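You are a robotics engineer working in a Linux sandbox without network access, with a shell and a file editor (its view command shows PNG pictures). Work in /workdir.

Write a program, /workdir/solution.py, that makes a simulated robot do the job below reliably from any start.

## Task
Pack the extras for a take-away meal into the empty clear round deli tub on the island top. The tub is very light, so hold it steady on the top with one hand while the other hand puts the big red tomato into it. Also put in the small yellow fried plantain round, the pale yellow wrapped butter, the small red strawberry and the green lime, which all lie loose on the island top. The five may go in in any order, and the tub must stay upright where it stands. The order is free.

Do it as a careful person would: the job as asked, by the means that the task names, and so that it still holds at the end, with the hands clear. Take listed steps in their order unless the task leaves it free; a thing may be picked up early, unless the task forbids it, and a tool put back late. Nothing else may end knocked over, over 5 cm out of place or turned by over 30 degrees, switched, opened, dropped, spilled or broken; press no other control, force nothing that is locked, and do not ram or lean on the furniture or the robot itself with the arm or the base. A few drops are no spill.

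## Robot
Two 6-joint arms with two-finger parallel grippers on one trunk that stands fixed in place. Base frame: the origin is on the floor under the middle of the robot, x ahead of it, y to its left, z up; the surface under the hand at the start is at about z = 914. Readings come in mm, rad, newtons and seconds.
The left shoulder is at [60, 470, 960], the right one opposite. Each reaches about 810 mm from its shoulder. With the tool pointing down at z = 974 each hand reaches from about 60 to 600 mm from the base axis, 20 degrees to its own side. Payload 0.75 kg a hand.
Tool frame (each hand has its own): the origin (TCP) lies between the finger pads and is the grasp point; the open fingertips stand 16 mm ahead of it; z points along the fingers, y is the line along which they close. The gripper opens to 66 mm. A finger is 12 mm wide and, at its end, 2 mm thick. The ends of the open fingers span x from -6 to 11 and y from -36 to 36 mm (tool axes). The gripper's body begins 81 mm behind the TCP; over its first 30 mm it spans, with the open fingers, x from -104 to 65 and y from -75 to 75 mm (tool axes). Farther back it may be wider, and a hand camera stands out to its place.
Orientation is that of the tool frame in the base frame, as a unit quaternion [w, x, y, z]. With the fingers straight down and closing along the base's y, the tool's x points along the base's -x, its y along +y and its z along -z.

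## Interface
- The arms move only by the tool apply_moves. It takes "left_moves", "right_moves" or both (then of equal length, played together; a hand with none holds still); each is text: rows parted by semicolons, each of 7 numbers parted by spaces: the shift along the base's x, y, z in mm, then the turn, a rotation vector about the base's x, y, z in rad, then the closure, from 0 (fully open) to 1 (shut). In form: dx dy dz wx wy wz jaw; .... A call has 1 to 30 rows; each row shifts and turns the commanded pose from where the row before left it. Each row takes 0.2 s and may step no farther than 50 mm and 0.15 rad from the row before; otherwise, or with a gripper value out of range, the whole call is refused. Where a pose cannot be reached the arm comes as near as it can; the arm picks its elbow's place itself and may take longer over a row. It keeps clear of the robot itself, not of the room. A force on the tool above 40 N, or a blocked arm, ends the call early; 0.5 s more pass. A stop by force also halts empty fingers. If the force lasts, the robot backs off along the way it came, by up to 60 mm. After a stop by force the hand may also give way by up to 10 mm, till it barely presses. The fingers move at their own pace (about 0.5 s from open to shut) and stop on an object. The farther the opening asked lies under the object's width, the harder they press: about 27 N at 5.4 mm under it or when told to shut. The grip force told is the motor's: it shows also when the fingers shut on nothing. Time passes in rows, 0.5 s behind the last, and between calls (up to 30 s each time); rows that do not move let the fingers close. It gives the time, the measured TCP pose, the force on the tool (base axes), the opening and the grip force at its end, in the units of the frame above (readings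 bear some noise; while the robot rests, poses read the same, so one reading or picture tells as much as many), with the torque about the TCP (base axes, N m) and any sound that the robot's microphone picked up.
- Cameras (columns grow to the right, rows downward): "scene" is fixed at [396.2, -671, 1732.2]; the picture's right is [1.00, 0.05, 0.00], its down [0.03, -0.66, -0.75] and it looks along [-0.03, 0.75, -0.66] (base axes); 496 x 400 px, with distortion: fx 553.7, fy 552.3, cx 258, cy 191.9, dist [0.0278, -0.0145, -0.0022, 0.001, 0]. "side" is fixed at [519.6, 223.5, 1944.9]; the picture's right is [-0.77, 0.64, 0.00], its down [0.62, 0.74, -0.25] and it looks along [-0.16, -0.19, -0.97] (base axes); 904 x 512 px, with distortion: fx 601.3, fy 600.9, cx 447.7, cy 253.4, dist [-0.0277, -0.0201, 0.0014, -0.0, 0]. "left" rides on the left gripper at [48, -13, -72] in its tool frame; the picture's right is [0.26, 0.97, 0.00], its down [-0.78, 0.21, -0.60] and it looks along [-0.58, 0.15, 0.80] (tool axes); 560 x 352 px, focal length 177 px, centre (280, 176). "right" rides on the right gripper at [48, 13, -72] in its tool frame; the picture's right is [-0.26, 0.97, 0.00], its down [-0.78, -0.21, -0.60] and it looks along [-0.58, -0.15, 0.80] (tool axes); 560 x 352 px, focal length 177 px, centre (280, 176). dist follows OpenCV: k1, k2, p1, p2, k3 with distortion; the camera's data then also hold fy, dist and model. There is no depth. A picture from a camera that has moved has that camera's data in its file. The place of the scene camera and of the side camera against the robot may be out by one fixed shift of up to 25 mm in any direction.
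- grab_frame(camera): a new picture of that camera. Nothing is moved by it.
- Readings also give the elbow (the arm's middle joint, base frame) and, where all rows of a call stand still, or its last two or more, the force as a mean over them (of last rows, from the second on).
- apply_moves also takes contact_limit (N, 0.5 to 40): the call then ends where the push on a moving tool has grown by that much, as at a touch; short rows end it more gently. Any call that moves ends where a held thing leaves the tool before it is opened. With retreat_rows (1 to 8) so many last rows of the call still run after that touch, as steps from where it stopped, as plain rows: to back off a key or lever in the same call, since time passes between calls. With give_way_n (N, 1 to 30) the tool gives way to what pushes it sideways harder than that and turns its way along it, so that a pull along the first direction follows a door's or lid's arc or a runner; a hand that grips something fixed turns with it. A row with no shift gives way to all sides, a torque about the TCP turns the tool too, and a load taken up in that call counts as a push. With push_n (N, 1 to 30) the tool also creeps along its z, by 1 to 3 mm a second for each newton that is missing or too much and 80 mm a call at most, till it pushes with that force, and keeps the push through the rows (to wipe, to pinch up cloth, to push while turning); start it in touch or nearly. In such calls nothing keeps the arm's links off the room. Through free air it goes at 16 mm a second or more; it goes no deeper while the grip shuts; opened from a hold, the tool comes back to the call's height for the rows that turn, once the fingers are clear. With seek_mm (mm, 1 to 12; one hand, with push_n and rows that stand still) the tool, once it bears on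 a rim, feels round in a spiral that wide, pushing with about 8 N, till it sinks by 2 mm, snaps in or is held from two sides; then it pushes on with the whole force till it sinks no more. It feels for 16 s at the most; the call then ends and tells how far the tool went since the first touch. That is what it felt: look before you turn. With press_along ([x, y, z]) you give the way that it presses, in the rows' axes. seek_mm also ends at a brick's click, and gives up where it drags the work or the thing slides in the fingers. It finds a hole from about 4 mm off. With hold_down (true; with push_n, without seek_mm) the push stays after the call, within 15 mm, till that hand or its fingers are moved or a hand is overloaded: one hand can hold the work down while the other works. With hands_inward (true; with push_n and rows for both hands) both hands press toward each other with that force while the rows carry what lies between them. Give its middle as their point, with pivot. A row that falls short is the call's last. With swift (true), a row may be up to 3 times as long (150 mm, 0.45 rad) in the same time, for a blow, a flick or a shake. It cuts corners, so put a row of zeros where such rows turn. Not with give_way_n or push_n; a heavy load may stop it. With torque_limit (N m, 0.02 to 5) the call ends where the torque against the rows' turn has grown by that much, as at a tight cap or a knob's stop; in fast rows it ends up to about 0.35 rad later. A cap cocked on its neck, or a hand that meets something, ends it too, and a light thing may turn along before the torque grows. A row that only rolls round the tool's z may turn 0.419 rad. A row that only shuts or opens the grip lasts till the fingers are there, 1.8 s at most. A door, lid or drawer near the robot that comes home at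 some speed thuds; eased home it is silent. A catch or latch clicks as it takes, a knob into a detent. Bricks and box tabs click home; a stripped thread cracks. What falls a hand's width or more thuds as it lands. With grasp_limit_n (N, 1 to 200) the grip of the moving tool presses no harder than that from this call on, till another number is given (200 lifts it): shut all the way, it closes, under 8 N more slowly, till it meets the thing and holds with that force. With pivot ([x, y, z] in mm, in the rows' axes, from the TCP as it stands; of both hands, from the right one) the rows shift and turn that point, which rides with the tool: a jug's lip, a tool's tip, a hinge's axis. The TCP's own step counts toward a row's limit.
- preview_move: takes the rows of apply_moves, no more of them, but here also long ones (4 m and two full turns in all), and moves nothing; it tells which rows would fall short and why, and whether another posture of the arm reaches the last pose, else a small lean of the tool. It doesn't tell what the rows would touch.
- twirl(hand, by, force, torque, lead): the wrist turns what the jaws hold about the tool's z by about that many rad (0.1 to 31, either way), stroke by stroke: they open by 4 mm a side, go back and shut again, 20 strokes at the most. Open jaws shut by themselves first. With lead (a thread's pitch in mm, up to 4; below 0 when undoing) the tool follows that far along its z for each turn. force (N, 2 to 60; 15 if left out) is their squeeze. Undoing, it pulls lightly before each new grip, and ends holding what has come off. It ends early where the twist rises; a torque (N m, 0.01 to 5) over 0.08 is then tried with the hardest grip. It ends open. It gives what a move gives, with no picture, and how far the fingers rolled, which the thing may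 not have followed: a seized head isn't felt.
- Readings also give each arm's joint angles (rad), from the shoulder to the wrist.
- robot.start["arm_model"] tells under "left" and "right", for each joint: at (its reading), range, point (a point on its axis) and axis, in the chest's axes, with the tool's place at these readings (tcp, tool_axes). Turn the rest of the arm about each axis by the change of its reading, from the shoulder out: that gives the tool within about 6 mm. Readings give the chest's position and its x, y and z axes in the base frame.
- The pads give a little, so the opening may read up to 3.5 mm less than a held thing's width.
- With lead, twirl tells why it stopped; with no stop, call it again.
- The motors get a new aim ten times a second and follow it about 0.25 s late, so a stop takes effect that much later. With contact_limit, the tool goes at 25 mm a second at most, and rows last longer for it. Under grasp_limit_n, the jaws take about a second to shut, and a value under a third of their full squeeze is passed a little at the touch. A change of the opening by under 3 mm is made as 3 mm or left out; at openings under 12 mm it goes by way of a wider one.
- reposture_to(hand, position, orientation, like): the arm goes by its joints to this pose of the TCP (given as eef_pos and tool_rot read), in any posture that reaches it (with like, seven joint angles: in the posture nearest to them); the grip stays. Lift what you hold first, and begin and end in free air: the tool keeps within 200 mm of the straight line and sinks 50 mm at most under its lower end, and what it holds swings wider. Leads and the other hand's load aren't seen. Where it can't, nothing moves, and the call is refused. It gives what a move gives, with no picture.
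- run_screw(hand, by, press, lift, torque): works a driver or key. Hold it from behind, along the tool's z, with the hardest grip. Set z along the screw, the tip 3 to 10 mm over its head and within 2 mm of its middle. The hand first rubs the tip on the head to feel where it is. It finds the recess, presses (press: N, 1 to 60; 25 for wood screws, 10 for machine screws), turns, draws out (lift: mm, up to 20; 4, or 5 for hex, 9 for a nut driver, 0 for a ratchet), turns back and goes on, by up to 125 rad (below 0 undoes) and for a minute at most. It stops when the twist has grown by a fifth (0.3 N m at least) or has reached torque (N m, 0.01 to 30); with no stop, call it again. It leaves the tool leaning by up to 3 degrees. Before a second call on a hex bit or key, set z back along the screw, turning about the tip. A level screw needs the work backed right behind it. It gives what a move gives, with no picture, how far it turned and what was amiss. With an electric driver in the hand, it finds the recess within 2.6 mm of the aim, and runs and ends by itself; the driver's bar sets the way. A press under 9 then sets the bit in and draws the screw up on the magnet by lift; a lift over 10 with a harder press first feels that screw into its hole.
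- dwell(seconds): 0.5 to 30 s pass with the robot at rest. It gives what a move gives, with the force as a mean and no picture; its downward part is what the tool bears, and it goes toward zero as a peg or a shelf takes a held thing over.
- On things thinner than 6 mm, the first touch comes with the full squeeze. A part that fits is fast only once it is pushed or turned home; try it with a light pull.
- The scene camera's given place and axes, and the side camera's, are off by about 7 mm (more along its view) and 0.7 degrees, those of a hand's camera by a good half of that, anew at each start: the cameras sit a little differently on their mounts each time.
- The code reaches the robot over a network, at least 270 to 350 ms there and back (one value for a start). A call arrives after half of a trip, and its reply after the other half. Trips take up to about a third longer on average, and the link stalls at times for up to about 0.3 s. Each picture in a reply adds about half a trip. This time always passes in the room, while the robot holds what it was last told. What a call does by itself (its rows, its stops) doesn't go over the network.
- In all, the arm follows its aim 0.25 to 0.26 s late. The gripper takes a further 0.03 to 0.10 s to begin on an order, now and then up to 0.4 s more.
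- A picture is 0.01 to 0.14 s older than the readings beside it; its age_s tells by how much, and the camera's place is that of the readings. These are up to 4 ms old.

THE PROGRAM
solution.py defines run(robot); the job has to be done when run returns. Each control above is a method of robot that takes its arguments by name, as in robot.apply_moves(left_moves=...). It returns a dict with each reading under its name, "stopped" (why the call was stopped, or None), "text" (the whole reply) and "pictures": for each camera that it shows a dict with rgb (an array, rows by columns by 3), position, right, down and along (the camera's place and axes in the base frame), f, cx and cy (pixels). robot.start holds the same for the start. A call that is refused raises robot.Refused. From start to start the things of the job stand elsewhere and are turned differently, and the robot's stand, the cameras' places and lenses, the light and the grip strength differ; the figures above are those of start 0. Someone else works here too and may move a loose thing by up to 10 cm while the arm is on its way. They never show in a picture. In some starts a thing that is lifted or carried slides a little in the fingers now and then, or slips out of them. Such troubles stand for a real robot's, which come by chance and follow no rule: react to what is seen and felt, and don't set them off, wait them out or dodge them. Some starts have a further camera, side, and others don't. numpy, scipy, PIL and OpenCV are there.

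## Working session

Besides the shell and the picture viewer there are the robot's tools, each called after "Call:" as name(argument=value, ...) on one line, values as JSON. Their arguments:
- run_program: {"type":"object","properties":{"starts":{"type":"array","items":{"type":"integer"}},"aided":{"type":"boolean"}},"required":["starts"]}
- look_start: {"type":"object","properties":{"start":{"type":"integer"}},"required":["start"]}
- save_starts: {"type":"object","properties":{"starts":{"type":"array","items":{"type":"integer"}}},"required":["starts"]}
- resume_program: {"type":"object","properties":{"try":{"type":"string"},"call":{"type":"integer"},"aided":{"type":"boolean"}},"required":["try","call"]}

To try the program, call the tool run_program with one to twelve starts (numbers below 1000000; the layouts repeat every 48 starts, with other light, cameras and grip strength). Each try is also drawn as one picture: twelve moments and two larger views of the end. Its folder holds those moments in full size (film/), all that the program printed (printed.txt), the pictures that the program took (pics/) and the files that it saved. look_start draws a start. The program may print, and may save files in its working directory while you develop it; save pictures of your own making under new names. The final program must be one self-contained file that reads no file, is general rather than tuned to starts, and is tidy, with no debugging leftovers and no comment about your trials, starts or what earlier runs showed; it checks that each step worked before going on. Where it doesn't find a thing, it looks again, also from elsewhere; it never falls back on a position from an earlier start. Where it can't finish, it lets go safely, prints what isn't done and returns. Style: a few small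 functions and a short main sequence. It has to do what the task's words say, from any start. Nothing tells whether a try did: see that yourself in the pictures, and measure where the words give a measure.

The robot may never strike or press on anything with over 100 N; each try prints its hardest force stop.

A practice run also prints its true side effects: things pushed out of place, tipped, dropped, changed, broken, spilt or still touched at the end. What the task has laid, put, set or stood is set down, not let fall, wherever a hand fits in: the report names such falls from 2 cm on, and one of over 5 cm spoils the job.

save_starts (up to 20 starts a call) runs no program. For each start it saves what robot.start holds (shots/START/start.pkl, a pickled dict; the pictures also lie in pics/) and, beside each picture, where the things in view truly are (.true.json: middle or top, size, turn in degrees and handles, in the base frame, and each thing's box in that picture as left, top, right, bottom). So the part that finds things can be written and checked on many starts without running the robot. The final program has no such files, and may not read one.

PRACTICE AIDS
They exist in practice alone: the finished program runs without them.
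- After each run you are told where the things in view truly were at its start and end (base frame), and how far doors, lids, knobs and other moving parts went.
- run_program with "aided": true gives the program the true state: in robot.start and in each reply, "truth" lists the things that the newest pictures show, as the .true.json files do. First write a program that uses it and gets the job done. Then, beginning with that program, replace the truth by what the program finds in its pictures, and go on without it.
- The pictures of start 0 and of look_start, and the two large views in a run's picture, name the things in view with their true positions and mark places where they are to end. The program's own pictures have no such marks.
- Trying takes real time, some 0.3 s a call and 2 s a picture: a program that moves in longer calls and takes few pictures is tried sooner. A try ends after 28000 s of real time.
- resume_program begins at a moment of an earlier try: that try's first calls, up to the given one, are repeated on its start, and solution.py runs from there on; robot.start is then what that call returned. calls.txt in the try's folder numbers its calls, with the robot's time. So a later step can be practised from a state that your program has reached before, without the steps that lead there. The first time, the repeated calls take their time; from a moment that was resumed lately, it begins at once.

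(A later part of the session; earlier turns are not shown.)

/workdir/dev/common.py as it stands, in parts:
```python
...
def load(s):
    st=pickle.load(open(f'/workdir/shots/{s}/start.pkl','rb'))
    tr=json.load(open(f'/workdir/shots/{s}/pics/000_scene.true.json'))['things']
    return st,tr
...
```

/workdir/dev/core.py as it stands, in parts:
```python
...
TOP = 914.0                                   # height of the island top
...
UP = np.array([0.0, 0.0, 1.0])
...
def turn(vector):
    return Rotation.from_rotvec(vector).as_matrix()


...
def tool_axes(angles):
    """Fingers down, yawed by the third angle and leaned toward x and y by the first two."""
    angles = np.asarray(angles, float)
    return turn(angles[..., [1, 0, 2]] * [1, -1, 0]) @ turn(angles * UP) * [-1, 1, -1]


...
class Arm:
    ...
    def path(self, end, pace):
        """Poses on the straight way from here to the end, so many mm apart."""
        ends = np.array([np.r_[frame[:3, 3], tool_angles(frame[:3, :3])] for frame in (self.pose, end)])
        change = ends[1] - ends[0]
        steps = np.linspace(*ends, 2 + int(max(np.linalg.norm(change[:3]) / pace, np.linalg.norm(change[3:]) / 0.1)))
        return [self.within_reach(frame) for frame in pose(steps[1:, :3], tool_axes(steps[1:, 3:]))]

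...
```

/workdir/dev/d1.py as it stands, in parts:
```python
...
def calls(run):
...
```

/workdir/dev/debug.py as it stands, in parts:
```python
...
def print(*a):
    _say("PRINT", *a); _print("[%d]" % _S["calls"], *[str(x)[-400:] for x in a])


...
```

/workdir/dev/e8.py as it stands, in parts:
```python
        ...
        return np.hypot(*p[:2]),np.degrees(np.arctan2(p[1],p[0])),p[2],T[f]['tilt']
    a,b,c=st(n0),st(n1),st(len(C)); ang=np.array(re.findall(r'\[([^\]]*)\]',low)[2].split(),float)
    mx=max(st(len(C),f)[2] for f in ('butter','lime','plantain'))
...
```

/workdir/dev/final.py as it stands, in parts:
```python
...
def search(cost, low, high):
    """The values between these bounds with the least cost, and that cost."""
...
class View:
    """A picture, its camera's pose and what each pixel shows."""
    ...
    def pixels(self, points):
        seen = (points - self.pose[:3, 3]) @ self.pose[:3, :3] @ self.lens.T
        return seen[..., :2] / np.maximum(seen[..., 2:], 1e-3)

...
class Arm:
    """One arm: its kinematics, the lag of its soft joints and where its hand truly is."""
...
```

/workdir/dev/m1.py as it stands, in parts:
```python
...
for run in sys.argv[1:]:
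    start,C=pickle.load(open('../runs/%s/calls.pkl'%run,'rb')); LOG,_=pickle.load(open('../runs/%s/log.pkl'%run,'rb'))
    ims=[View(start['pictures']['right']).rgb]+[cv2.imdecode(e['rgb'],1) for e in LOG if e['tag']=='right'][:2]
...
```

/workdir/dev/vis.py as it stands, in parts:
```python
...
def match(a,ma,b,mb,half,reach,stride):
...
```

View /tmp/m1.png

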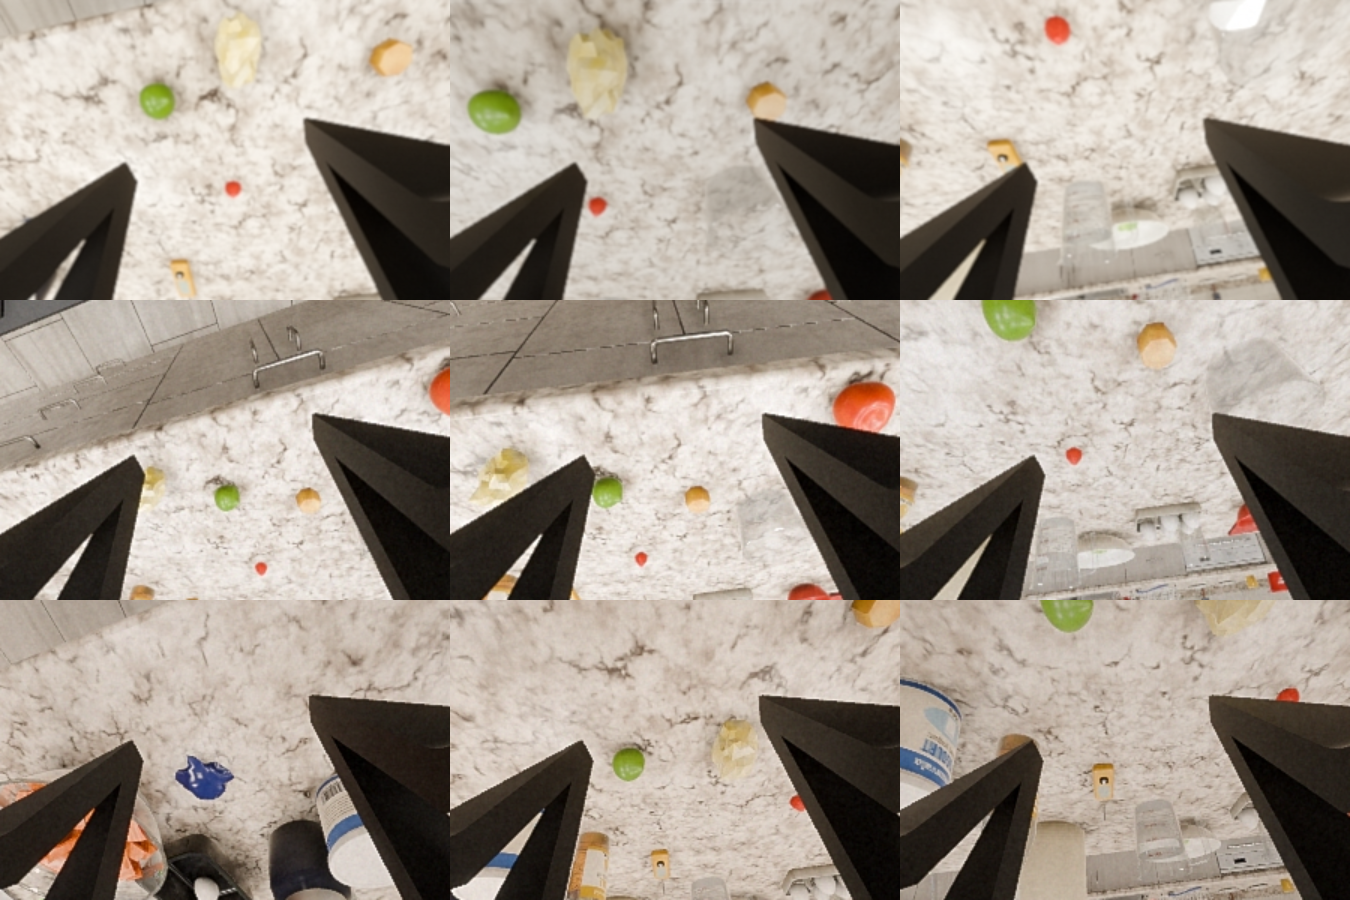

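```bash
cd /workdir/dev; cat > m2.py <<'E'
import pickle,sys,glob,numpy as np,cv2
exec(open('final.py').read())
np.set_printoptions(precision=1,suppress=True,linewidth=200)
class R: pass
rows=[]
for run in sys.argv[1:]:
    start,C=pickle.load(open('../runs/%s/calls.pkl'%run,'rb')); r=R(); r.start=start
    Arm.fit_mount=lambda s,v:None
    a=Arm(r,'right'); v=View(start['pictures']['right']); v.pose=a.mount
    near=np.sign(a.mount[1,3]); tips=np.array([[8,33.5*near,16],[8,-33.5*near,16]])
    px=v.pixels(tips); print(run,a.mount[:3,3],px.ravel(),v.lens[0,0],v.lens[:2,2])
    im=cv2.resize(v.rgb,None,fx=2,fy=2)
    for p in px: cv2.rectangle(im,tuple(np.int32(2*p-44)),tuple(np.int32(2*p+44)),(255,0,0),1)
    rows.append(im[200:450,330:780])
cv2.imwrite('/tmp/m1.png',np.hstack(rows)[...,::-1])
E
python3 m2.py 029_start170 029_start212 029_start209; ls ../shots | wc -l
```

```text
029_start170 [ 47.7  13.1 -72.5] [337.3 124.4 218.2 153.8] 176.6 [279.5 175.5]
029_start212 [ 47.7  12.7 -72.6] [338.2 123.8 219.1 153.1] 176.6 [279.5 175.5]
029_start209 [ 48.6  13.3 -72.5] [337.6 126.1 219.1 155. ] 176.6 [279.5 175.5]
60
```

View /tmp/m1.png

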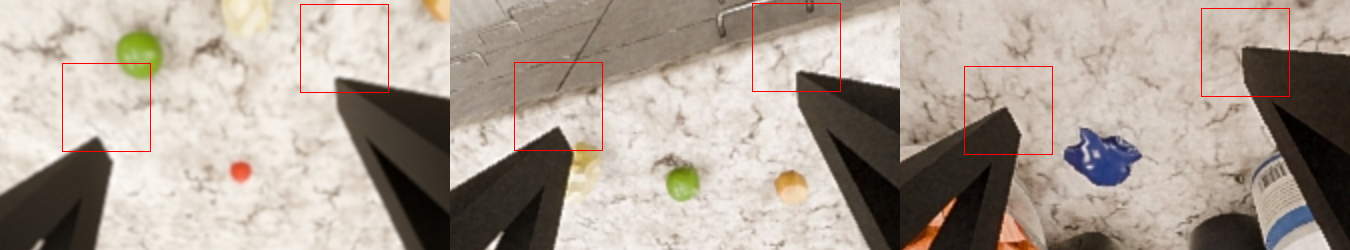

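```bash
cd /workdir/runs; for s in 189 192 180; do echo "#### $s"; awk '/== pack butter/{p=1} /== pack lime/{p=0} p' 029_start$s/log.txt | grep -E "PRINT|lowered|jaw|--|==|butt IN|butt e|STOP" | sed -e 's/stra IN.*toma/toma/; s/| lime.*//; s/ err \[[^]]*\] \[[^]]*\]//' | cut -c1-170; done; cd ../dev; python3 e7.py 029 2>&1 | tail -14
```

```text
#### 189
[ 84 148s] == pack butter
[ 84 148s] -- pick left butter
[ 96 172s]    lowered left [ -20.5 -123.8   30. ] ang [ 43. -11. -14.] F 15
[ 97 174s]    jaw left 0.0 -> 45.9 7.9
[ 98 176s] -- put_in left 
[ 99 178s] STOPPED stopped in row 3 (left hand): the held thing left the tool; the commanded pose is now the measured one ([489.5, -25.4, 1053.1], [-5.9, 9.3, -3.7])
[ 99 178s] PRINT Setback: the butter slipped from the fingers
[ 99 178s] == free_hands
[100 180s]    jaw left 36.7 -> 37.0 0.0
[103 186s] == survey
[118 211s] tub [507. 103.] err [-4.  2.] tilt 0 | toma IN[ 2. 16. 31.]true[ 3. 14. 29.] | butt e[-9.  0.  5.] 
[118 211s] == pack butter
[118 211s] -- pick right butter
[131 233s]    lowered right [  -8.4 -124.    25.5] ang [-20.  55. 110.] F 17
[132 237s]    jaw right 0.0 -> 0.0 2.9
[132 237s] PRINT Setback: the butter is not in the hand
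[132 237s] == free_hands
[133 238s]    jaw right 20.0 -> 20.0 0.1
[138 250s] == survey
[153 275s] tub [507. 103.] err [-4.  2.] tilt 0 | toma IN[ 2. 16. 31.]true[ 3. 15. 28.] | butt e[-9. -4.  5.] 
[153 275s] == pack butter
[153 275s] -- pick right butter
[162 295s]    lowered right [-32.4 -81.   29.4] ang [ 8. 45. 70.] F 19
[163 297s]    jaw right 0.0 -> 56.3 9.0
[164 298s] -- set_down right
[170 309s]    lowered right [-141.6   -3.7   31.3] ang [41. 15.  9.] F 24 load [-141.1   -2.8   28.8] true [-135.   -4.   25.]
[171 310s]    jaw right 61.4 -> 61.4 0.6
[174 314s] -- pick left butter
[186 332s]    lowered left [-133.7   -8.6   24.6] ang [ 37. -20. -28.] F 11
[187 333s]    jaw left 0.0 -> 62.2 8.3
[188 335s] -- put_in left 
[195 349s]    lowered left [ -2.9 -24.9  95.8] ang [-10. -50. 102.] F 21 load [ -2.8 -25.3  97.4] true [ -1. -26. 108.]
[196 351s]    jaw left 62.3 -> 62.6 1.7
[199 354s] -- check_packed left butter
[202 357s] tub [508. 106.] err [-3.  1.] tilt 0 | toma IN[ 2. 16. 31.]true[ 3. 14. 28.] | butt IN[ -9. -16.  68.]true[ -8. -25.  77.] 
#### 192
[ 88 158s] == pack butter
[ 88 158s] -- pick left butter
[100 183s]    lowered left [ -66.5 -136.4   29.1] ang [  1. -16. -88.] F 15
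[101 186s]    jaw left 0.0 -> 42.8 7.9
[102 187s] -- put_in left 
[104 195s] STOPPED stopped in row 18 (left hand): the held thing left the tool; the commanded pose is now the measured one ([537.6, 148.8, 1059.5], [4.6, -6.0, 1.9])
[104 195s] PRINT Setback: the butter slipped from the fingers
[104 195s] == free_hands
[105 196s]    jaw left 25.6 -> 25.6 0.0
[108 205s] == survey
[123 232s] tub [529. 176.] err [-4.  2.] tilt 0 | toma IN[-1. 11. 31.]true[-1. 15. 29.] | butt IN[  9. -20.  70.]true[  4. -23.  73.] 
#### 180
[111 192s] == pack butter
[111 192s] -- pick right butter
[121 211s]    lowered right [-116.  -236.1   29.6] ang [45.  2.  3.] F 9
[122 213s]    jaw right 0.0 -> 40.1 9.0
[123 215s] STOPPED stopped in row 3 (right hand): the held thing left the tool; the commanded pose is now the measured one ([434.8, -145.2, 969.7], [-0.6, -0.9, 0.1])
[123 215s] PRINT Setback: the butter slipped from the fingers
[123 215s] == free_hands
[124 216s]    jaw right 25.7 -> 25.5 0.1
[129 224s] == survey
[144 249s] tub [542.  92.] err [ 1. -5.] tilt 0 | toma IN[-4.  8. 33.]true[-1. 10. 28.] | butt e[ 0. -5. -5.] 
[144 249s] == pack butter
[144 249s] -- pick left butter
[155 271s]    lowered left [-135.2 -235.6   29.7] ang [ 57. -27. -25.] F 15
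[156 274s]    jaw left 0.0 -> 40.1 9.3
[157 275s] -- put_in left 
[158 278s] STOPPED stopped in row 4 (left hand): the held thing left the tool; the commanded pose is now the measured one ([405.6, -137.4, 1064.1], [-7.2, 22.8, -6.7])
[158 278s] PRINT Setback: the butter slipped from the fingers
[158 278s] == free_hands
[159 279s]    jaw left 21.6 -> 21.8 0.0
[162 285s] == survey
[177 310s] tub [542.  93.] err [ 1. -4.] tilt 0 | toma IN[-4.  8. 33.]true[-1. 10. 28.] | butt e[-1.  0. -1.] 
[177 310s] == pack butter
[177 310s] -- pick right butter
[187 330s]    lowered right [-178.  -261.9   24.5] ang [-23. -14.  32.] F 14
[188 331s]    jaw right 0.0 -> 60.9 9.0
[189 332s] -- set_down right
[196 344s]    lowered right [-113.  -138.    23.5] ang [-16.  22. -54.] F 22 load [-113.8 -136.7   24.7] true [-120. -136.   23.]
[197 345s]    jaw right 65.8 -> 66.0 0.2
[200 349s] -- pick left butter
[212 368s]    lowered left [-104.1 -139.8   25.3] ang [ 28. -29. -46.] F 13
[213 370s]    jaw left 0.0 -> 58.1 8.8
[214 371s] -- put_in left 
[223 387s]    lowered left [ 13.9 -24.8 113.8] ang [ 48. -29.  82.] F 14 load [ 14.9 -23.2 112.6] true [ 16. -24. 110.]
[224 389s]    jaw left 61.4 -> 61.5 0.2
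[227 394s] -- check_packed left butter
[230 397s] tub [545.  93.] err [ 3. -5.] tilt 0 | toma IN[-4.  8. 33.]true[-2. 10. 28.] | butt IN[-2. 16. 76.]true[-1. 15. 73.] 
[230 397s] -- tuck_in left butter
[233 408s]    jaw left 12.0 -> 12.9 0.1
[238 414s]    lowered left [ -7.6  19.6 109.9] ang [ 20. -15.   3.] F 25
[239 415s]    jaw left 12.6 -> 12.6 0.1
[241 417s] -- check_packed left butter
[244 422s] tub [545.  92.] err [ 3. -5.] tilt 0 | toma IN[-4.  8. 33.]true[-2. 10. 28.] | butt IN[-4. 15. 76.]true[-1. 14. 73.] 
029_196 | s r30 b -24 z17 | t r15 b 152 z28 | b r408 b 116 z213 t 94 | l r26 b -32 z52 | p r27 b-129 z57 t 33
029_180 | s r29 b -65 z17 | t r11 b  90 z28 | b r15 b  79 z73 t106 | l r37 b-109 z88 | p r35 b -35 z83 t 48
029_200 | s r27 b -54 z20 | t r13 b 138 z28 | b r21 b -59 z61 t101 | l r30 b 172 z86 | p r33 b  85 z85 t 49
029_189 | s r25 b -56 z19 | t r15 b  79 z28 | b r26 b-111 z75 t101 | l r27 b 112 z70 | p r34 b  37 z81 t 53
029_175 | s r26 b -16 z17 | t r15 b 152 z28 | b r21 b   8 z78 t 48 | l r28 b-131 z74 | p r30 b 130 z70 t 18
029_209 | s r28 b-136 z19 | t r13 b  48 z28 | b r25 b-171 z69 t105 | l r29 b -14 z76 | p r29 b  88 z64 t 14
029_194 | s r28 b-105 z17 | t r15 b 143 z28 | b r23 b  -7 z55 t117 | l r27 b-178 z76 | p r28 b  92 z73 t117
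029_185 | s r29 b -65 z17 | t r14 b 159 z34 | b r24 b  -2 z60 t140 | l r31 b-148 z75 | p r31 b 119 z68 t 14
029_192 | s r26 b -83 z17 | t r14 b  98 z28 | b r25 b -90 z72 t114 | l r32 b 167 z70 | p r29 b  59 z66 t107
029_207 | s r28 b -17 z17 | t r13 b 153 z28 | b r25 b  21 z61 t122 | l r29 b-125 z69 | p r29 b 146 z64 t 21
029_212 | s r257 b -63 z13 | t r211 b 159 z24 | b r384 b-114 z31 t  0 | l r262 b-114 z19 | p r127 b-117 z14 t  0
029_170 | s r198 b -86 z13 | t r231 b 100 z24 | b r241 b-138 z31 t  0 | l r302 b-118 z19 | p r142 b 178 z14 t  0
12 mean [17. 28. 73. 64. 62.] sd [ 2.  2. 45. 22. 23.]
max [ 31.  31.  69.  72.  75.  76.  76.  78.  81.  86.  88. 213.]
```

```bash
cd /workdir/dev; cat > e9.py <<'E'
# tucks: true state before and after
import pickle,sys,glob,re,numpy as np
for run in sorted(sum([glob.glob('/workdir/runs/'+a+'*') for a in sys.argv[1:]],[])):
    start,C=pickle.load(open(run+'/calls.pkl','rb')); L=open(run+'/log.txt').read().split('\n')
    num=lambda l:int(re.match(r'\[ *(\d+)',l).group(1))
    def st(n):
        T=C[n-1][3]; out=''
        for f in ('butter','lime','plantain'):
            p=np.array(T[f]['centre'])-[*T['deli tub']['centre'][:2],914]
            if np.hypot(*p[:2])<60: out+=' %s r%2.0f b%4.0f z%2.0f'%(f[0],np.hypot(*p[:2]),np.degrees(np.arctan2(p[1],p[0])),p[2])
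        return out+' tub %d %d'%tuple(T['deli tub']['centre'][:2])
    for k,l in enumerate(L):
        if '-- tuck_in' in l:
            e=[m for m in L[k+1:] if ' err [' in m and 'stra' in m][0]
            tips=[re.search(r'tip (\d+) F (.*)',m).groups() for m in L[k+1:L.index(e,k)] if 'PRESS' in m]
            print(run[-3:],l.split()[-1],'tips',[t[0] for t in tips],'Fz',[t[1].strip('[]').split()[-1] for t in tips]); print('     ',st(num(l))); print('     ',st(num(e)))
E
python3 e9.py 029
```

```text
175 butter tips ['116', '110', '108', '106'] Fz ['12.4', '5.', '16.2', '18.1']
       b r21 b  -3 z79 tub 513 111
       b r20 b  -3 z77 tub 520 103
175 lime tips ['104', '98', '96', '95'] Fz ['5.7', '9.5', '9.3', '10.3']
       b r21 b  -3 z77 l r25 b-146 z77 tub 516 101
       b r21 b   8 z78 l r27 b-132 z73 tub 518 102
180 butter tips ['113', '105', '98', '97'] Fz ['8.7', '8.8', '12.8', '12.6']
       b r15 b  94 z73 tub 542 98
       b r14 b  94 z73 tub 542 97
180 lime tips ['122', '117', '114', '113'] Fz ['5.8', '5.', '9.2', '11.7']
       b r15 b  86 z75 l r36 b -98 z90 tub 543 99
       b r16 b  86 z75 l r35 b -93 z90 tub 543 97
180 plantain tips ['112', '104', '100', '93', '91', '88', '87', '86'] Fz ['5.', '4.', '10.2', '12.9', '15.3', '11.5', '14.7', '17.']
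       b r16 b  86 z75 l r35 b -93 z89 p r38 b -25 z90 tub 543 97
       b r15 b  79 z73 l r37 b-109 z88 p r35 b -35 z83 tub 554 90
189 plantain tips ['104', '102', '102'] Fz ['9.3', '13.3', '16.4']
       b r26 b-108 z76 l r26 b 108 z71 p r34 b  32 z84 tub 510 103
       b r26 b-111 z75 l r27 b 112 z70 p r34 b  37 z81 tub 512 103
192 plantain tips ['110', '103', '90', '86'] Fz ['1.1', '8.8', '7.7', '10.3']
       b r24 b -83 z73 l r27 b 146 z74 p r35 b  44 z89 tub 529 175
       b r25 b -90 z72 l r32 b 167 z70 p r29 b  59 z66 tub 530 175
194 lime tips ['117', '112', '102', '93', '89'] Fz ['7.5', '7.1', '6.8', '7.4', '8.']
       b r24 b  -5 z59 l r30 b-152 z90 tub 445 66
       b r24 b  -2 z59 l r27 b 167 z74 tub 445 66
194 plantain tips ['119', '111', '104', '98', '96', '95'] Fz ['8.1', '7.7', '10.', '12.9', '17.9', '15.8']
       b r23 b  -2 z59 l r28 b 176 z74 p r29 b  90 z82 tub 445 66
       b r23 b  -7 z55 l r27 b-178 z76 p r28 b  92 z73 tub 445 65
196 butter tips [] Fz []
       b r40 b  94 z176 tub 457 56
       b r30 b 113 z226 tub 457 56
200 lime tips ['115', '113', '113'] Fz ['8.4', '10.6', '6.1']
       b r21 b -55 z61 l r31 b 180 z86 tub 530 38
       b r21 b -55 z61 l r30 b 176 z86 tub 530 39
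200 plantain tips ['113', '106', '101', '100'] Fz ['7.3', '8.4', '12.', '13.8']
       b r21 b -59 z61 l r30 b 174 z86 p r34 b  85 z87 tub 532 37
       b r21 b -59 z61 l r30 b 172 z86 p r33 b  85 z85 tub 535 36
209 lime tips ['118', '111', '108', '108'] Fz ['9.4', '11.5', '18.2', '20.6']
       b r26 b-171 z69 l r32 b -36 z91 tub 464 191
       b r25 b-171 z69 l r29 b -14 z76 tub 464 191
```

```bash
cd /workdir/dev; cat > e10.py <<'E'
# butter grasps: pose in the butter's frame, width, slip
import pickle,sys,glob,re,os,numpy as np
exec(open('core.py').read())
np.set_printoptions(precision=0,suppress=True,linewidth=220)
rows=[]
for run in sorted(sum([glob.glob('/workdir/runs/'+a+'*') for a in sys.argv[1:]],[])):
    if not os.path.exists(run+'/calls.pkl'): continue
    start,C=pickle.load(open(run+'/calls.pkl','rb')); L=open(run+'/log.txt').read().split('\n')
    if not C[-1][3]: continue
    LOG,_=pickle.load(open(run+'/log.pkl','rb'))
    num=lambda l:int(re.match(r'\[ *(\d+)',l).group(1))
    for k,l in enumerate(L):
        if '-- pick' in l and 'butter' in l:
            seg=[]
            for m in L[k+1:]:
                if '== ' in m or '-- pick' in m or 'check_packed' in m: break
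                seg.append(m)
            j=[m for m in seg if re.search(r'jaw \w+ 0.0 ->',m)]; lo=[m for m in seg if 'lowered' in m]
            if not j: continue
            w,F=map(float,j[0].split()[-2:]); slip=[m for m in seg if 'left the tool' in m]
            g=[np.array(x.split(),float) for x in re.findall(r'\[([^\]]*)\]',lo[0])[1:4]]
            e=[e for e in LOG if e['call']<=num(lo[0])][-1]; T=e['truth']['butter']; est=e['foods']['butter'][0]
            tcp=g[0]+[*e['tub'],TOP]+g[2]; ax=tool_axes(np.radians(g[1])); B=turn(UP*np.radians(T['yaw']))
            rel=(tcp-[*est[:2,3],T['centre'][2]])@B; z=ax[:,2]@B; y=ax[:,1]@B
            rows.append((T['tilt']>30,w,'%s tilt%3d w%5.1f F%4.1f tcp%s z%s yawoff%4.0f %s'%(run.split('/')[-1].replace('start',''),T['tilt'],w,F,rel,z*100,np.degrees(np.arctan(y[0]/y[1])),'SLIP+%d'%(num(slip[0])-num(j[0])) if slip else '')))
for r in sorted(rows): print(r[2])
E
python3 e10.py 028 029; python3 e10.py 021 022 | awk '{print $0}' | cut -c1-90 | head -40
```

```text
029_180 tilt  0 w 40.1 F 9.0 tcp[1. 0. 0.] z[ 70.  -9. -71.] yawoff   7 SLIP+1
029_180 tilt  0 w 40.1 F 9.3 tcp[-0.  1. -3.] z[ 81. -38. -45.] yawoff  25 SLIP+2
028_146 tilt  0 w 41.9 F 9.5 tcp[1. 0. 0.] z[ 71.  -1. -70.] yawoff   0 
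028_148 tilt  0 w 42.3 F 4.9 tcp[0. 0. 0.] z[ 64.  -8. -76.] yawoff   6 
028_152 tilt  0 w 42.4 F 9.2 tcp[ 0. -0. -1.] z[ 69.   5. -72.] yawoff  -4 
028_164 tilt  0 w 42.5 F 7.8 tcp[-1.  1. -6.] z[ 59.  -1. -80.] yawoff   1 
029_192 tilt  0 w 42.8 F 7.9 tcp[-1.  1. -4.] z[-27.  -4. -96.] yawoff  -7 SLIP+3
029_185 tilt  0 w 43.3 F 8.0 tcp[ 1.  1. -1.] z[ 77.  -3. -64.] yawoff   3 
029_194 tilt  0 w 43.4 F 7.2 tcp[-0.  1. -4.] z[ 72.   2. -69.] yawoff  -1 
028_159 tilt  0 w 43.5 F 9.8 tcp[-0. -0. -1.] z[ 78.   0. -63.] yawoff  -0 
029_207 tilt  0 w 44.1 F 7.3 tcp[-0.  2. -2.] z[ 75.  -8. -65.] yawoff   7 
028_143 tilt  0 w 44.5 F 7.8 tcp[ 0.  1. -2.] z[ 66. -17. -73.] yawoff  14 
029_196 tilt  0 w 44.8 F 7.3 tcp[ 1.  0. -1.] z[ 64.  -8. -76.] yawoff   7 
028_161 tilt  0 w 45.8 F 9.9 tcp[-1. -0. -2.] z[-71.   7. -70.] yawoff   6 
029_189 tilt  0 w 45.9 F 7.9 tcp[-1.  0.  1.] z[-70.   4. -71.] yawoff   3 SLIP+2
029_209 tilt  0 w 46.0 F 8.5 tcp[-1.  0.  0.] z[-72.   7. -69.] yawoff   6 
028_142 tilt  0 w 46.1 F 8.7 tcp[ 0.  0. -1.] z[-71.  14. -69.] yawoff  11 
028_147 tilt  0 w 46.1 F 9.0 tcp[ 0. -1. -3.] z[-70.  -0. -72.] yawoff  -0 
029_175 tilt  0 w 46.1 F10.7 tcp[ 0.  1. -1.] z[-70.  -3. -71.] yawoff  -2 
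028_140 tilt  0 w 46.2 F 9.0 tcp[-1. -0. -1.] z[-69.   6. -72.] yawoff   5 
028_144 tilt  0 w 46.2 F 7.6 tcp[ 1.  0. -3.] z[-34.   0. -94.] yawoff   0 
028_147 tilt  0 w 46.2 F 8.9 tcp[ 1.  0. -2.] z[-69.   0. -73.] yawoff   1 
028_141 tilt  0 w 46.3 F 7.2 tcp[-0.  0.  1.] z[-69.   1. -72.] yawoff   0 
029_175 tilt  0 w 46.6 F 9.4 tcp[-0. -1. -1.] z[-67.   5. -74.] yawoff   5 
028_164 tilt  0 w 46.9 F 7.9 tcp[ 0. -1.  0.] z[-78.  -2. -62.] yawoff  -2 
029_200 tilt  0 w 47.8 F 9.5 tcp[ 0. -0.  0.] z[ 67. -23. -71.] yawoff  20 
029_189 tilt 89 w  0.0 F 2.9 tcp[ 0. -1.  3.] z[-85.  -7. -52.] yawoff  -5 
029_189 tilt 98 w 56.3 F 9.0 tcp[0. 1. 8.] z[-72.   1. -70.] yawoff   8 
029_180 tilt 89 w 58.1 F 8.8 tcp[-0.  1.  3.] z[ 62.  20. -76.] yawoff -18 
029_180 tilt116 w 60.9 F 9.0 tcp[ 2. -0. -1.] z[-45.   2. -89.] yawoff   2 
029_189 tilt 89 w 62.2 F 8.3 tcp[-0. -0.  4.] z[-54.  40. -74.] yawoff  36 
029_196 tilt100 w 64.2 F 9.3 tcp[-0. -1.  7.] z[-62. -32. -71.] yawoff -27 
022_41 tilt  0 w 40.4 F 8.0 tcp[ 1.  0. -0.] z[ 74.  -9. -67.] yawoff   7 
022_37 tilt  0 w 41.0 F 7.6 tcp[-0. -0. -4.] z[   0.    0. -100.] yawoff   6 
021_25 tilt  0 w 41.7 F 8.6 tcp[-2.  1.  0.] z[ 89.   4. -45.] yawoff  -2 
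021_24 tilt  0 w 42.1 F 9.1 tcp[-2. -0. -4.] z[ 42.  11. -90.] yawoff   2 
021_12 tilt  0 w 43.3 F 8.6 tcp[ 1. -1. -2.] z[ 56.  -2. -83.] yawoff   2 
021_27 tilt  0 w 43.9 F 8.0 tcp[-1.  1. -1.] z[-40.   2. -92.] yawoff   3 
022_40 tilt  0 w 43.9 F 9.5 tcp[-1.  0. -2.] z[-39.   3. -92.] yawoff   5 
021_19 tilt  0 w 44.2 F 9.1 tcp[-0. -1. -7.] z[ 20.   1. -98.] yawoff  -1 
021_28 tilt  0 w 44.5 F 8.9 tcp[-2.  1. -4.] z[   0.    0. -100.] yawoff   1 
021_18 tilt  0 w 44.6 F 8.9 tcp[-1. -0. -2.] z[   2.    0. -100.] yawoff   6 
022_38 tilt  0 w 44.6 F 9.0 tcp[-2. -0. -3.] z[   0.    0. -100.] yawoff   1 
022_43 tilt  0 w 44.6 F 8.7 tcp[ 2. -1. -1.] z[ 22.   0. -97.] yawoff  -0 
021_16 tilt  0 w 44.8 F 6.9 tcp[ 3. -1. -2.] z[   0.    0. -100.] yawoff  -1 
022_39 tilt  0 w 44.8 F 7.6 tcp[-1. -1. -0.] z[-15.   0. -99.] yawoff   2 
021_10 tilt  0 w 44.9 F10.0 tcp[-1.  1. -3.] z[   0.    0. -100.] yawoff   9 
022_30 tilt  0 w 45.0 F10.2 tcp[-3.  1. -2.] z[   0.    0. -100.] yawoff   3 
022_35 tilt  0 w 45.1 F 6.7 tcp[-2. -1. -2.] z[   0.    0. -100.] yawoff   4 
022_32 tilt  0 w 45.4 F 9.3 tcp[2. 1. 0.] z[   0.    0. -100.] yawoff  -2 
022_31 tilt  0 w 45.5 F 9.1 tcp[-2.  0. -2.] z[   0.    0. -100.] yawoff   9 
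021_27 tilt  0 w 45.7 F 8.6 tcp[-3.  0. -4.] z[-29.   6. -96.] yawoff   8 
022_39 tilt  0 w 45.9 F 7.7 tcp[ 0. -0. -2.] z[-76.  14. -63.] yawoff   2 
021_14 tilt  0 w 46.0 F 8.7 tcp[ 2.  0. -1.] z[   0.    0. -100.] yawoff   7 
022_42 tilt  0 w 46.1 F 9.7 tcp[ 2.  1. -3.] z[ 11.  -0. -99.] yawoff   0 
021_26 tilt  0 w 46.3 F10.1 tcp[ 3. -0. -2.] z[   0.    0. -100.] yawoff   3 
021_22 tilt  0 w 46.4 F 7.5 tcp[ 1. -1. -1.] z[   0.    0. -100.] yawoff   3 
022_29 tilt  0 w 46.4 F 9.3 tcp[ 0.  0. -0.] z[-75.  -0. -66.] yawoff  -1 
```

```bash
cd /workdir/runs; grep -h -o "the [a-z]* slipped" */printed.txt | sort | uniq -c; grep -l "slipped" */printed.txt | cut -d/ -f1 | tr '\n' ' '; echo; cd ../dev; python3 e10.py 013 014 015 016 017 018 019 020 021 022 2>&1 | awk '/SLIP/{print} {n++} END{print n}'; python3 - <<'E'
import pickle,numpy as np
np.set_printoptions(precision=1,suppress=True,linewidth=200)
for run,ns in (('029_start180',(122,123,156,157,158)),('029_start189',(97,98,99)),('029_start192',(101,102,103,104))):
    s,C=pickle.load(open('/workdir/runs/%s/calls.pkl'%run,'rb'))
    for n in ns:
        c=C[n-1]; side='left' if 'left_moves' in c[1] else 'right'
        print(run,n,c[2]['time_s'],c[1].get(side+'_moves','').count(';')+1,c[2][side+'_gripper_width'],c[2][side+'_grasp_force'],c[2][side+'_eef_pos'],c[3]['butter']['centre'],c[3]['butter']['tilt'])
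E
```

```text
     12 the butter slipped
      2 the tomato slipped
017_start0 017_start20 019_start3 020_start13 020_start34 020_start9 023_start111 023_start95 029_start180 029_start189 029_start192 
5
029_start180 122 212.8 1 40.1 9.0 [433.5, -146.6, 942.8] [421.0, -141.0, 945.0] 1
029_start180 123 214.8 3 19.7 1.3 [434.8, -145.2, 969.7] [408.0, -137.0, 945.0] 0
029_start180 156 273.6 1 40.1 9.3 [406.6, -138.9, 941.5] [396.0, -133.0, 945.0] 0
029_start180 157 275.0 3 39.8 10.4 [406.6, -137.8, 961.9] [396.0, -132.0, 966.0] 1
029_start180 158 277.8 4 15.6 0.1 [405.6, -137.4, 1064.1] [362.0, -172.0, 937.0] 116
029_start189 97 174.0 1 45.9 7.9 [489.4, -25.7, 949.1] [491.0, -22.0, 945.0] 0
029_start189 98 176.0 3 45.4 9.3 [489.7, -24.7, 975.6] [491.0, -22.0, 971.0] 1
029_start189 99 178.3 3 30.7 0.1 [489.5, -25.4, 1053.1] [501.0, 5.0, 935.0] 89
029_start192 101 185.8 1 42.8 7.9 [454.9, 33.0, 945.1] [457.0, 33.0, 945.0] 0
029_start192 102 187.3 3 42.4 9.1 [455.8, 33.6, 972.4] [458.0, 33.0, 972.0] 0
029_start192 103 189.2 4 42.4 8.9 [454.5, 31.8, 1071.5] [457.0, 32.0, 1071.0] 10
029_start192 104 194.7 18 19.6 0.1 [537.6, 148.8, 1059.5] [537.0, 151.0, 987.0] 106
```

```bash
cd /workdir/dev; python3 - <<'E'
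import numpy as np
from scipy.spatial import ConvexHull
for f in ('hull_butter.npy','butter_pts.npy'):
    P=np.load(f); print(f,P.shape,P.dtype,P.min(0),P.max(0)) if P.ndim==2 else print(f,P.shape)
E
grep -n "butter_pts\|hull_butter" *.py | cut -c1-220; cd ../runs; for r in 017_start0 017_start20 019_start3 020_start13 020_start34 020_start9 023_start111 023_start95; do echo "# $r"; [ -f $r/log.txt ] && grep -B12 "slipped" $r/log.txt | grep -E "jaw|STOP|PRINT" | cut -c1-110; done
```

```text
hull_butter.npy (116608, 3) float64 [-36. -25. -31.] [37. 23. 30.]
butter_pts.npy (256, 3) float64 [-35.64 -24.75 -31.  ] [36.63 22.77 30.  ]
pk.py:12:    return np.load("/workdir/dev/butter_pts.npy")+[0,0,6]
# 017_start0
[201 391s] STOPPED stopped in row 16 (left hand): the held thing left the tool; the commanded pose is now the 
[201 391s] PRINT Setback: the tomato slipped from the fingers
# 017_start20
[120 230s] STOPPED stopped in row 4 (left hand): the force on the tool changed by as much as was asked; the co
[122 232s] STOPPED stopped in row 3 (left hand): the force on the tool changed by as much as was asked; the co
[123 234s] STOPPED stopped in row 2 (left hand): the force on the tool changed by as much as was asked; the co
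[124 235s]    jaw left 0.0 -> 51.7 6.4
[125 238s] STOPPED stopped in row 3 (left hand): the held thing left the tool; the commanded pose is now the m
[125 238s] PRINT Setback: the tomato slipped from the fingers
# 019_start3
[124 231s]    jaw left 0.0 -> 46.7 7.0
[127 239s] STOPPED stopped in row 16 (left hand): the held thing left the tool; the commanded pose is now the 
[127 239s] PRINT Setback: the butter slipped from the fingers
[157 296s]    jaw left 0.0 -> 47.4 6.5
[159 300s] STOPPED stopped in row 3 (left hand): the held thing left the tool; the commanded pose is now the m
[159 300s] PRINT Setback: the butter slipped from the fingers
# 020_start13
[125 220s]    jaw right 0.0 -> 43.5 8.8
[127 225s] STOPPED stopped in row 3 (right hand): the held thing left the tool; the commanded pose is now the 
[127 225s] PRINT Setback: the butter slipped from the fingers
# 020_start34
[ 98 180s]    jaw right 0.0 -> 45.6 7.8
[100 184s] STOPPED stopped in row 3 (right hand): the held thing left the tool; the commanded pose is now the 
[100 184s] PRINT Setback: the butter slipped from the fingers
# 020_start9
[123 215s]    jaw left 0.0 -> 59.9 7.5
[124 218s] STOPPED stopped in row 3 (left hand): the held thing left the tool; the commanded pose is now the m
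[124 218s] PRINT Setback: the butter slipped from the fingers
[156 275s]    jaw left 0.0 -> 51.8 8.1
[157 277s] STOPPED stopped in row 3 (left hand): the held thing left the tool; the commanded pose is now the m
[157 277s] PRINT Setback: the butter slipped from the fingers
# 023_start111
# 023_start95
```

```bash
cd /workdir/dev; python3 - <<'E'
import numpy as np
P=np.load('hull_butter.npy')
print('z\\x '+' '.join('%3d'%x for x in range(-35,38,5)))
for z in range(28,-32,-4):
    print('%3d '%(z+31)+' '.join(('%3d'%(np.ptp(Q[:,1])+1) if len(Q:=P[(abs(P[:,0]-x)<.6)&(abs(P[:,2]-z)<.6)]) else '  .') for x in range(-35,38,5)))
E
cat > /tmp/b.py <<'E'
import pickle,cv2,numpy as np
exec(open('core.py').read())
ims=[]
for run in ('029_start180','029_start189','029_start192','029_start200'):
    LOG,_=pickle.load(open('../runs/%s/log.pkl'%run,'rb'))
    E=[e for e in LOG if e['tag']!='scene' and e['truth']['butter']['tilt']<3 and np.linalg.norm(e['pose'][:3,3]-e['truth']['butter']['centre'])<175 and e['call']>60][:2]
    for e in E:
        im=cv2.imdecode(e['rgb'],1); p=(np.array(e['truth']['butter']['centre'])-e['pose'][:3,3])@e['pose'][:3,:3]@e['lens'].T; u,v=np.int32(p[:2]/p[2])
        c=np.pad(im,((80,80),(80,80),(0,0)))[v:v+160,u:u+160]; ims.append(cv2.resize(c,None,fx=2,fy=2))
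ims+= [0*ims[0]]*(8-len(ims))
cv2.imwrite('/tmp/m1.png',np.vstack([np.hstack(ims[:4]),np.hstack(ims[4:8])])[...,::-1])
E
python3 /tmp/b.py
```

```text
z\x -35 -30 -25 -20 -15 -10  -5   0   5  10  15  20  25  30  35
 59   .   .   .   .   .   6   2   .   .   .   .   .   .   .   .
 55   .   .   .   .  19  23  24  13   9   4   .   .   .   .   .
 51   .   .   .  23  27  29  29  26  18  16  12   .   .   .   .
 47   .   .   5  28  33  34  34  30  23  21  16   4   .   .   .
 43   .   .  22  32  35  38  38  35  31  25  24  15   5   .   .
 39   .   8  29  34  37  38  41  38  36  35  34  32  26   3   .
 35   .  20  32  36  40  41  42  41  39  38  36  35  30   8   .
 31   .  26  33  38  42  44  45  43  41  39  38  36  33  21   .
 27   2  26  36  40  44  46  46  45  42  40  39  38  33  26   4
 23   8  24  36  42  45  48  48  46  43  42  40  39  34  29  10
 19   7  24  36  42  45  49  49  47  46  43  41  40  36  30  13
 15   .  19  34  40  45  47  49  48  47  45  43  40  37  31  15
 11   .  16  32  38  43  46  48  47  47  44  42  39  37  31  12
  7   .  13  29  36  40  45  46  47  45  45  42  39  35  29   7
  3   .   7  23  33  39  42  43  44  43  42  40  37  32  24   .
```

View /tmp/m1.png

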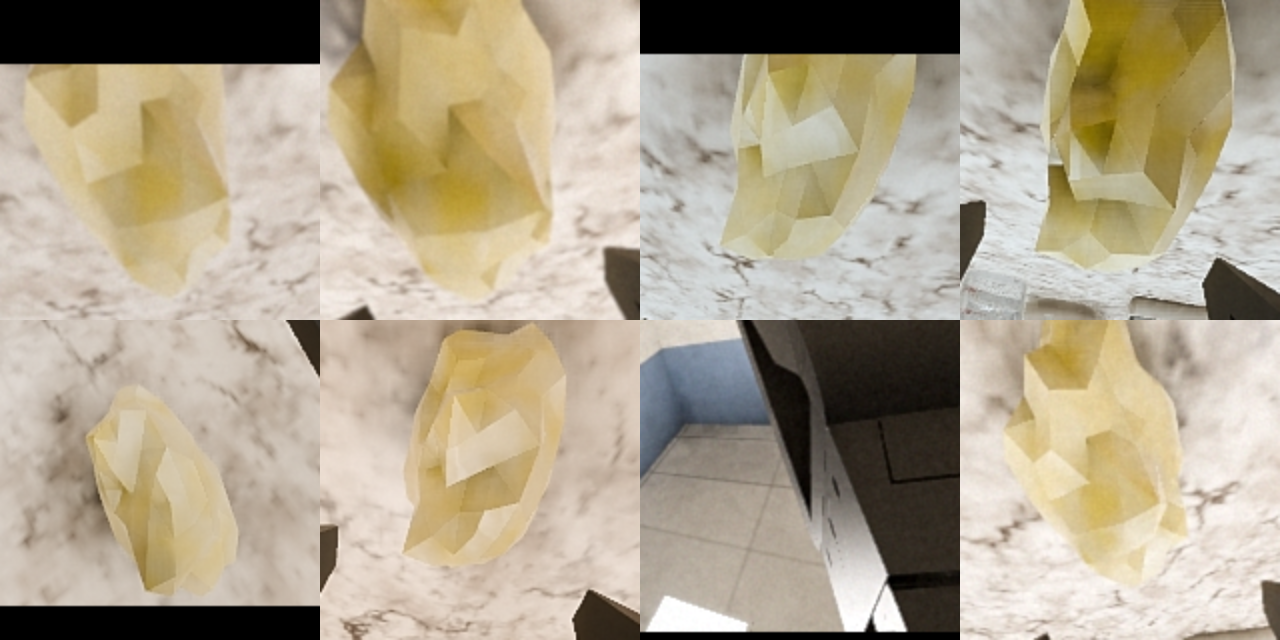

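```bash
cd /workdir; cat > solution.py <<'E'
def run(robot):
    def go(jaw, lim):
        r = robot.apply_moves(left_moves=f"0 0 0 0 0 0 {jaw}", grasp_limit_n=lim)
        print(jaw, lim, r['left_gripper_width'], r['left_grasp_force'], r['stopped'])
        return r['left_gripper_width']
    if go(0, 11) < 65 and go(0, 200) < 65:
        for lim in (15, 20, 200):
            go(1, lim)
            if go(0, lim) > 65: break
    robot.apply_moves(left_moves="0 0 30 0 0 0 0;0 0 30 0 0 0 0")
E
sed -n '160,163p;170,173p' runs/029_start196/calls.txt | cut -c1-150
```

```text
160 292.0 s apply_moves
161 293.1 s apply_moves
162 294.4 s apply_moves
163 296.4 s apply_moves
170 309.4 s apply_moves
171 310.7 s apply_moves
172 311.7 s apply_moves
173 312.8 s apply_moves
```

Call:
resume_program(try="029_start196", call=162, aided=true)

```text
start 196: the program ran to its end; ended at 301 s after 5 calls; force stops 0; side effects: none; picture: runs/030_start196/film.png
truly, at the start (base frame, mm): empty deli tub middle [454.0, 56.0, 953.0], turned -161.0 degrees; tomato middle [309.0, 83.0, 938.0], turned 108.0 degrees; fried plantain round middle [339.0, -72.0, 928.0], turned 15.0 degrees; wrapped butter middle [297.0, -230.0, 945.0], turned 57.0 degrees; hulled strawberry middle [474.0, -418.0, 927.0], turned 144.0 degrees; lime middle [418.0, -252.0, 933.0], turned -125.0 degrees; kitchen timer start button middle [566.0, 581.0, 948.0], slid to -0.0 (shut 0.0, open 3.0); kitchen timer dial middle [580.0, 618.0, 954.0], turned to 0.0 degrees (shut 0.0, open 270.0); kitchen timer middle [590.0, 610.0, 929.0], turned -90.0 degrees; lunch box drawer middle [423.0, -165.0, 768.0], slid to 0.0 (shut 0.0, open 298.0); kitchen scale tare button middle [594.0, 255.0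, 933.0], slid to -0.0 (shut 0.0, open 2.0)
truly, at the end (base frame, mm): empty deli tub middle [457.0, 56.0, 953.0], turned -163.0 degrees; tomato middle [446.0, 60.0, 942.0], turned -159.0 degrees; fried plantain round middle [339.0, -72.0, 928.0], turned 15.0 degrees; wrapped butter middle [373.0, 170.0, 934.0], turned 125.0 degrees; hulled strawberry middle [483.0, 43.0, 931.0], turned 23.0 degrees; lime middle [418.0, -252.0, 933.0], turned -125.0 degrees; kitchen scale tare button middle [594.0, 255.0, 933.0], slid to -0.0 (shut 0.0, open 2.0); kitchen scale middle [680.0, 310.0, 923.0], turned -90.0 degrees; linen top drawer middle [413.0, 415.0, 705.0], slid to -0.0 (shut 0.0, open 298.0); lid middle [548.0, -675.0, 1032.0], turned 180.0 degrees; lid middle [633.0, -593.0, 1113.0], turned -170.0 degrees; yogurt tub middle [548.0, -675.0, 974.0], turned 180.0 degrees; oil bottle middle [633.0, -593.0, 1016.0], turned -170.0 degrees; probe thermometer on button middle [682.0, -448.0, 936.0], slid to -0.0 (shut 0.0, open 3.0)
truly, parts that move: kitchen timer start button slides from 0 (shut) to 3 (open) mm: -0 at the start, -0 to -0 on the way, -0 at the end; kitchen timer dial turns from 0 (shut) to 270 (open) degrees: 0 at the start, 0 to 0 on the way, 0 at the end; lunch box drawer slides from 0 (shut) to 298 (open) mm: 0 at the start, 0 to 0 on the way, 0 at the end; kitchen scale tare button slides from 0 (shut) to 2 (open) mm: -0 at the start, -0 to -0 on the way, -0 at the end; linen top drawer slides from 0 (shut) to 298 (open) mm: -0 at the start, -0 to -0 on the way, -0 at the end; probe thermometer on button slides from 0 (shut) to 3 (open) mm: -0 at the start, -0 to -0 on the way, -0 at the end; cutlery top drawer slides from 0 (shut) to 298 (open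) mm: 0 at the start, 0 to 0 on the way, 0 at the end
0 11 64.0 9.5 None
0 200 64.0 9.0 None
1 15 62.5 12.7 None
0 15 66.0 0.5 None
```

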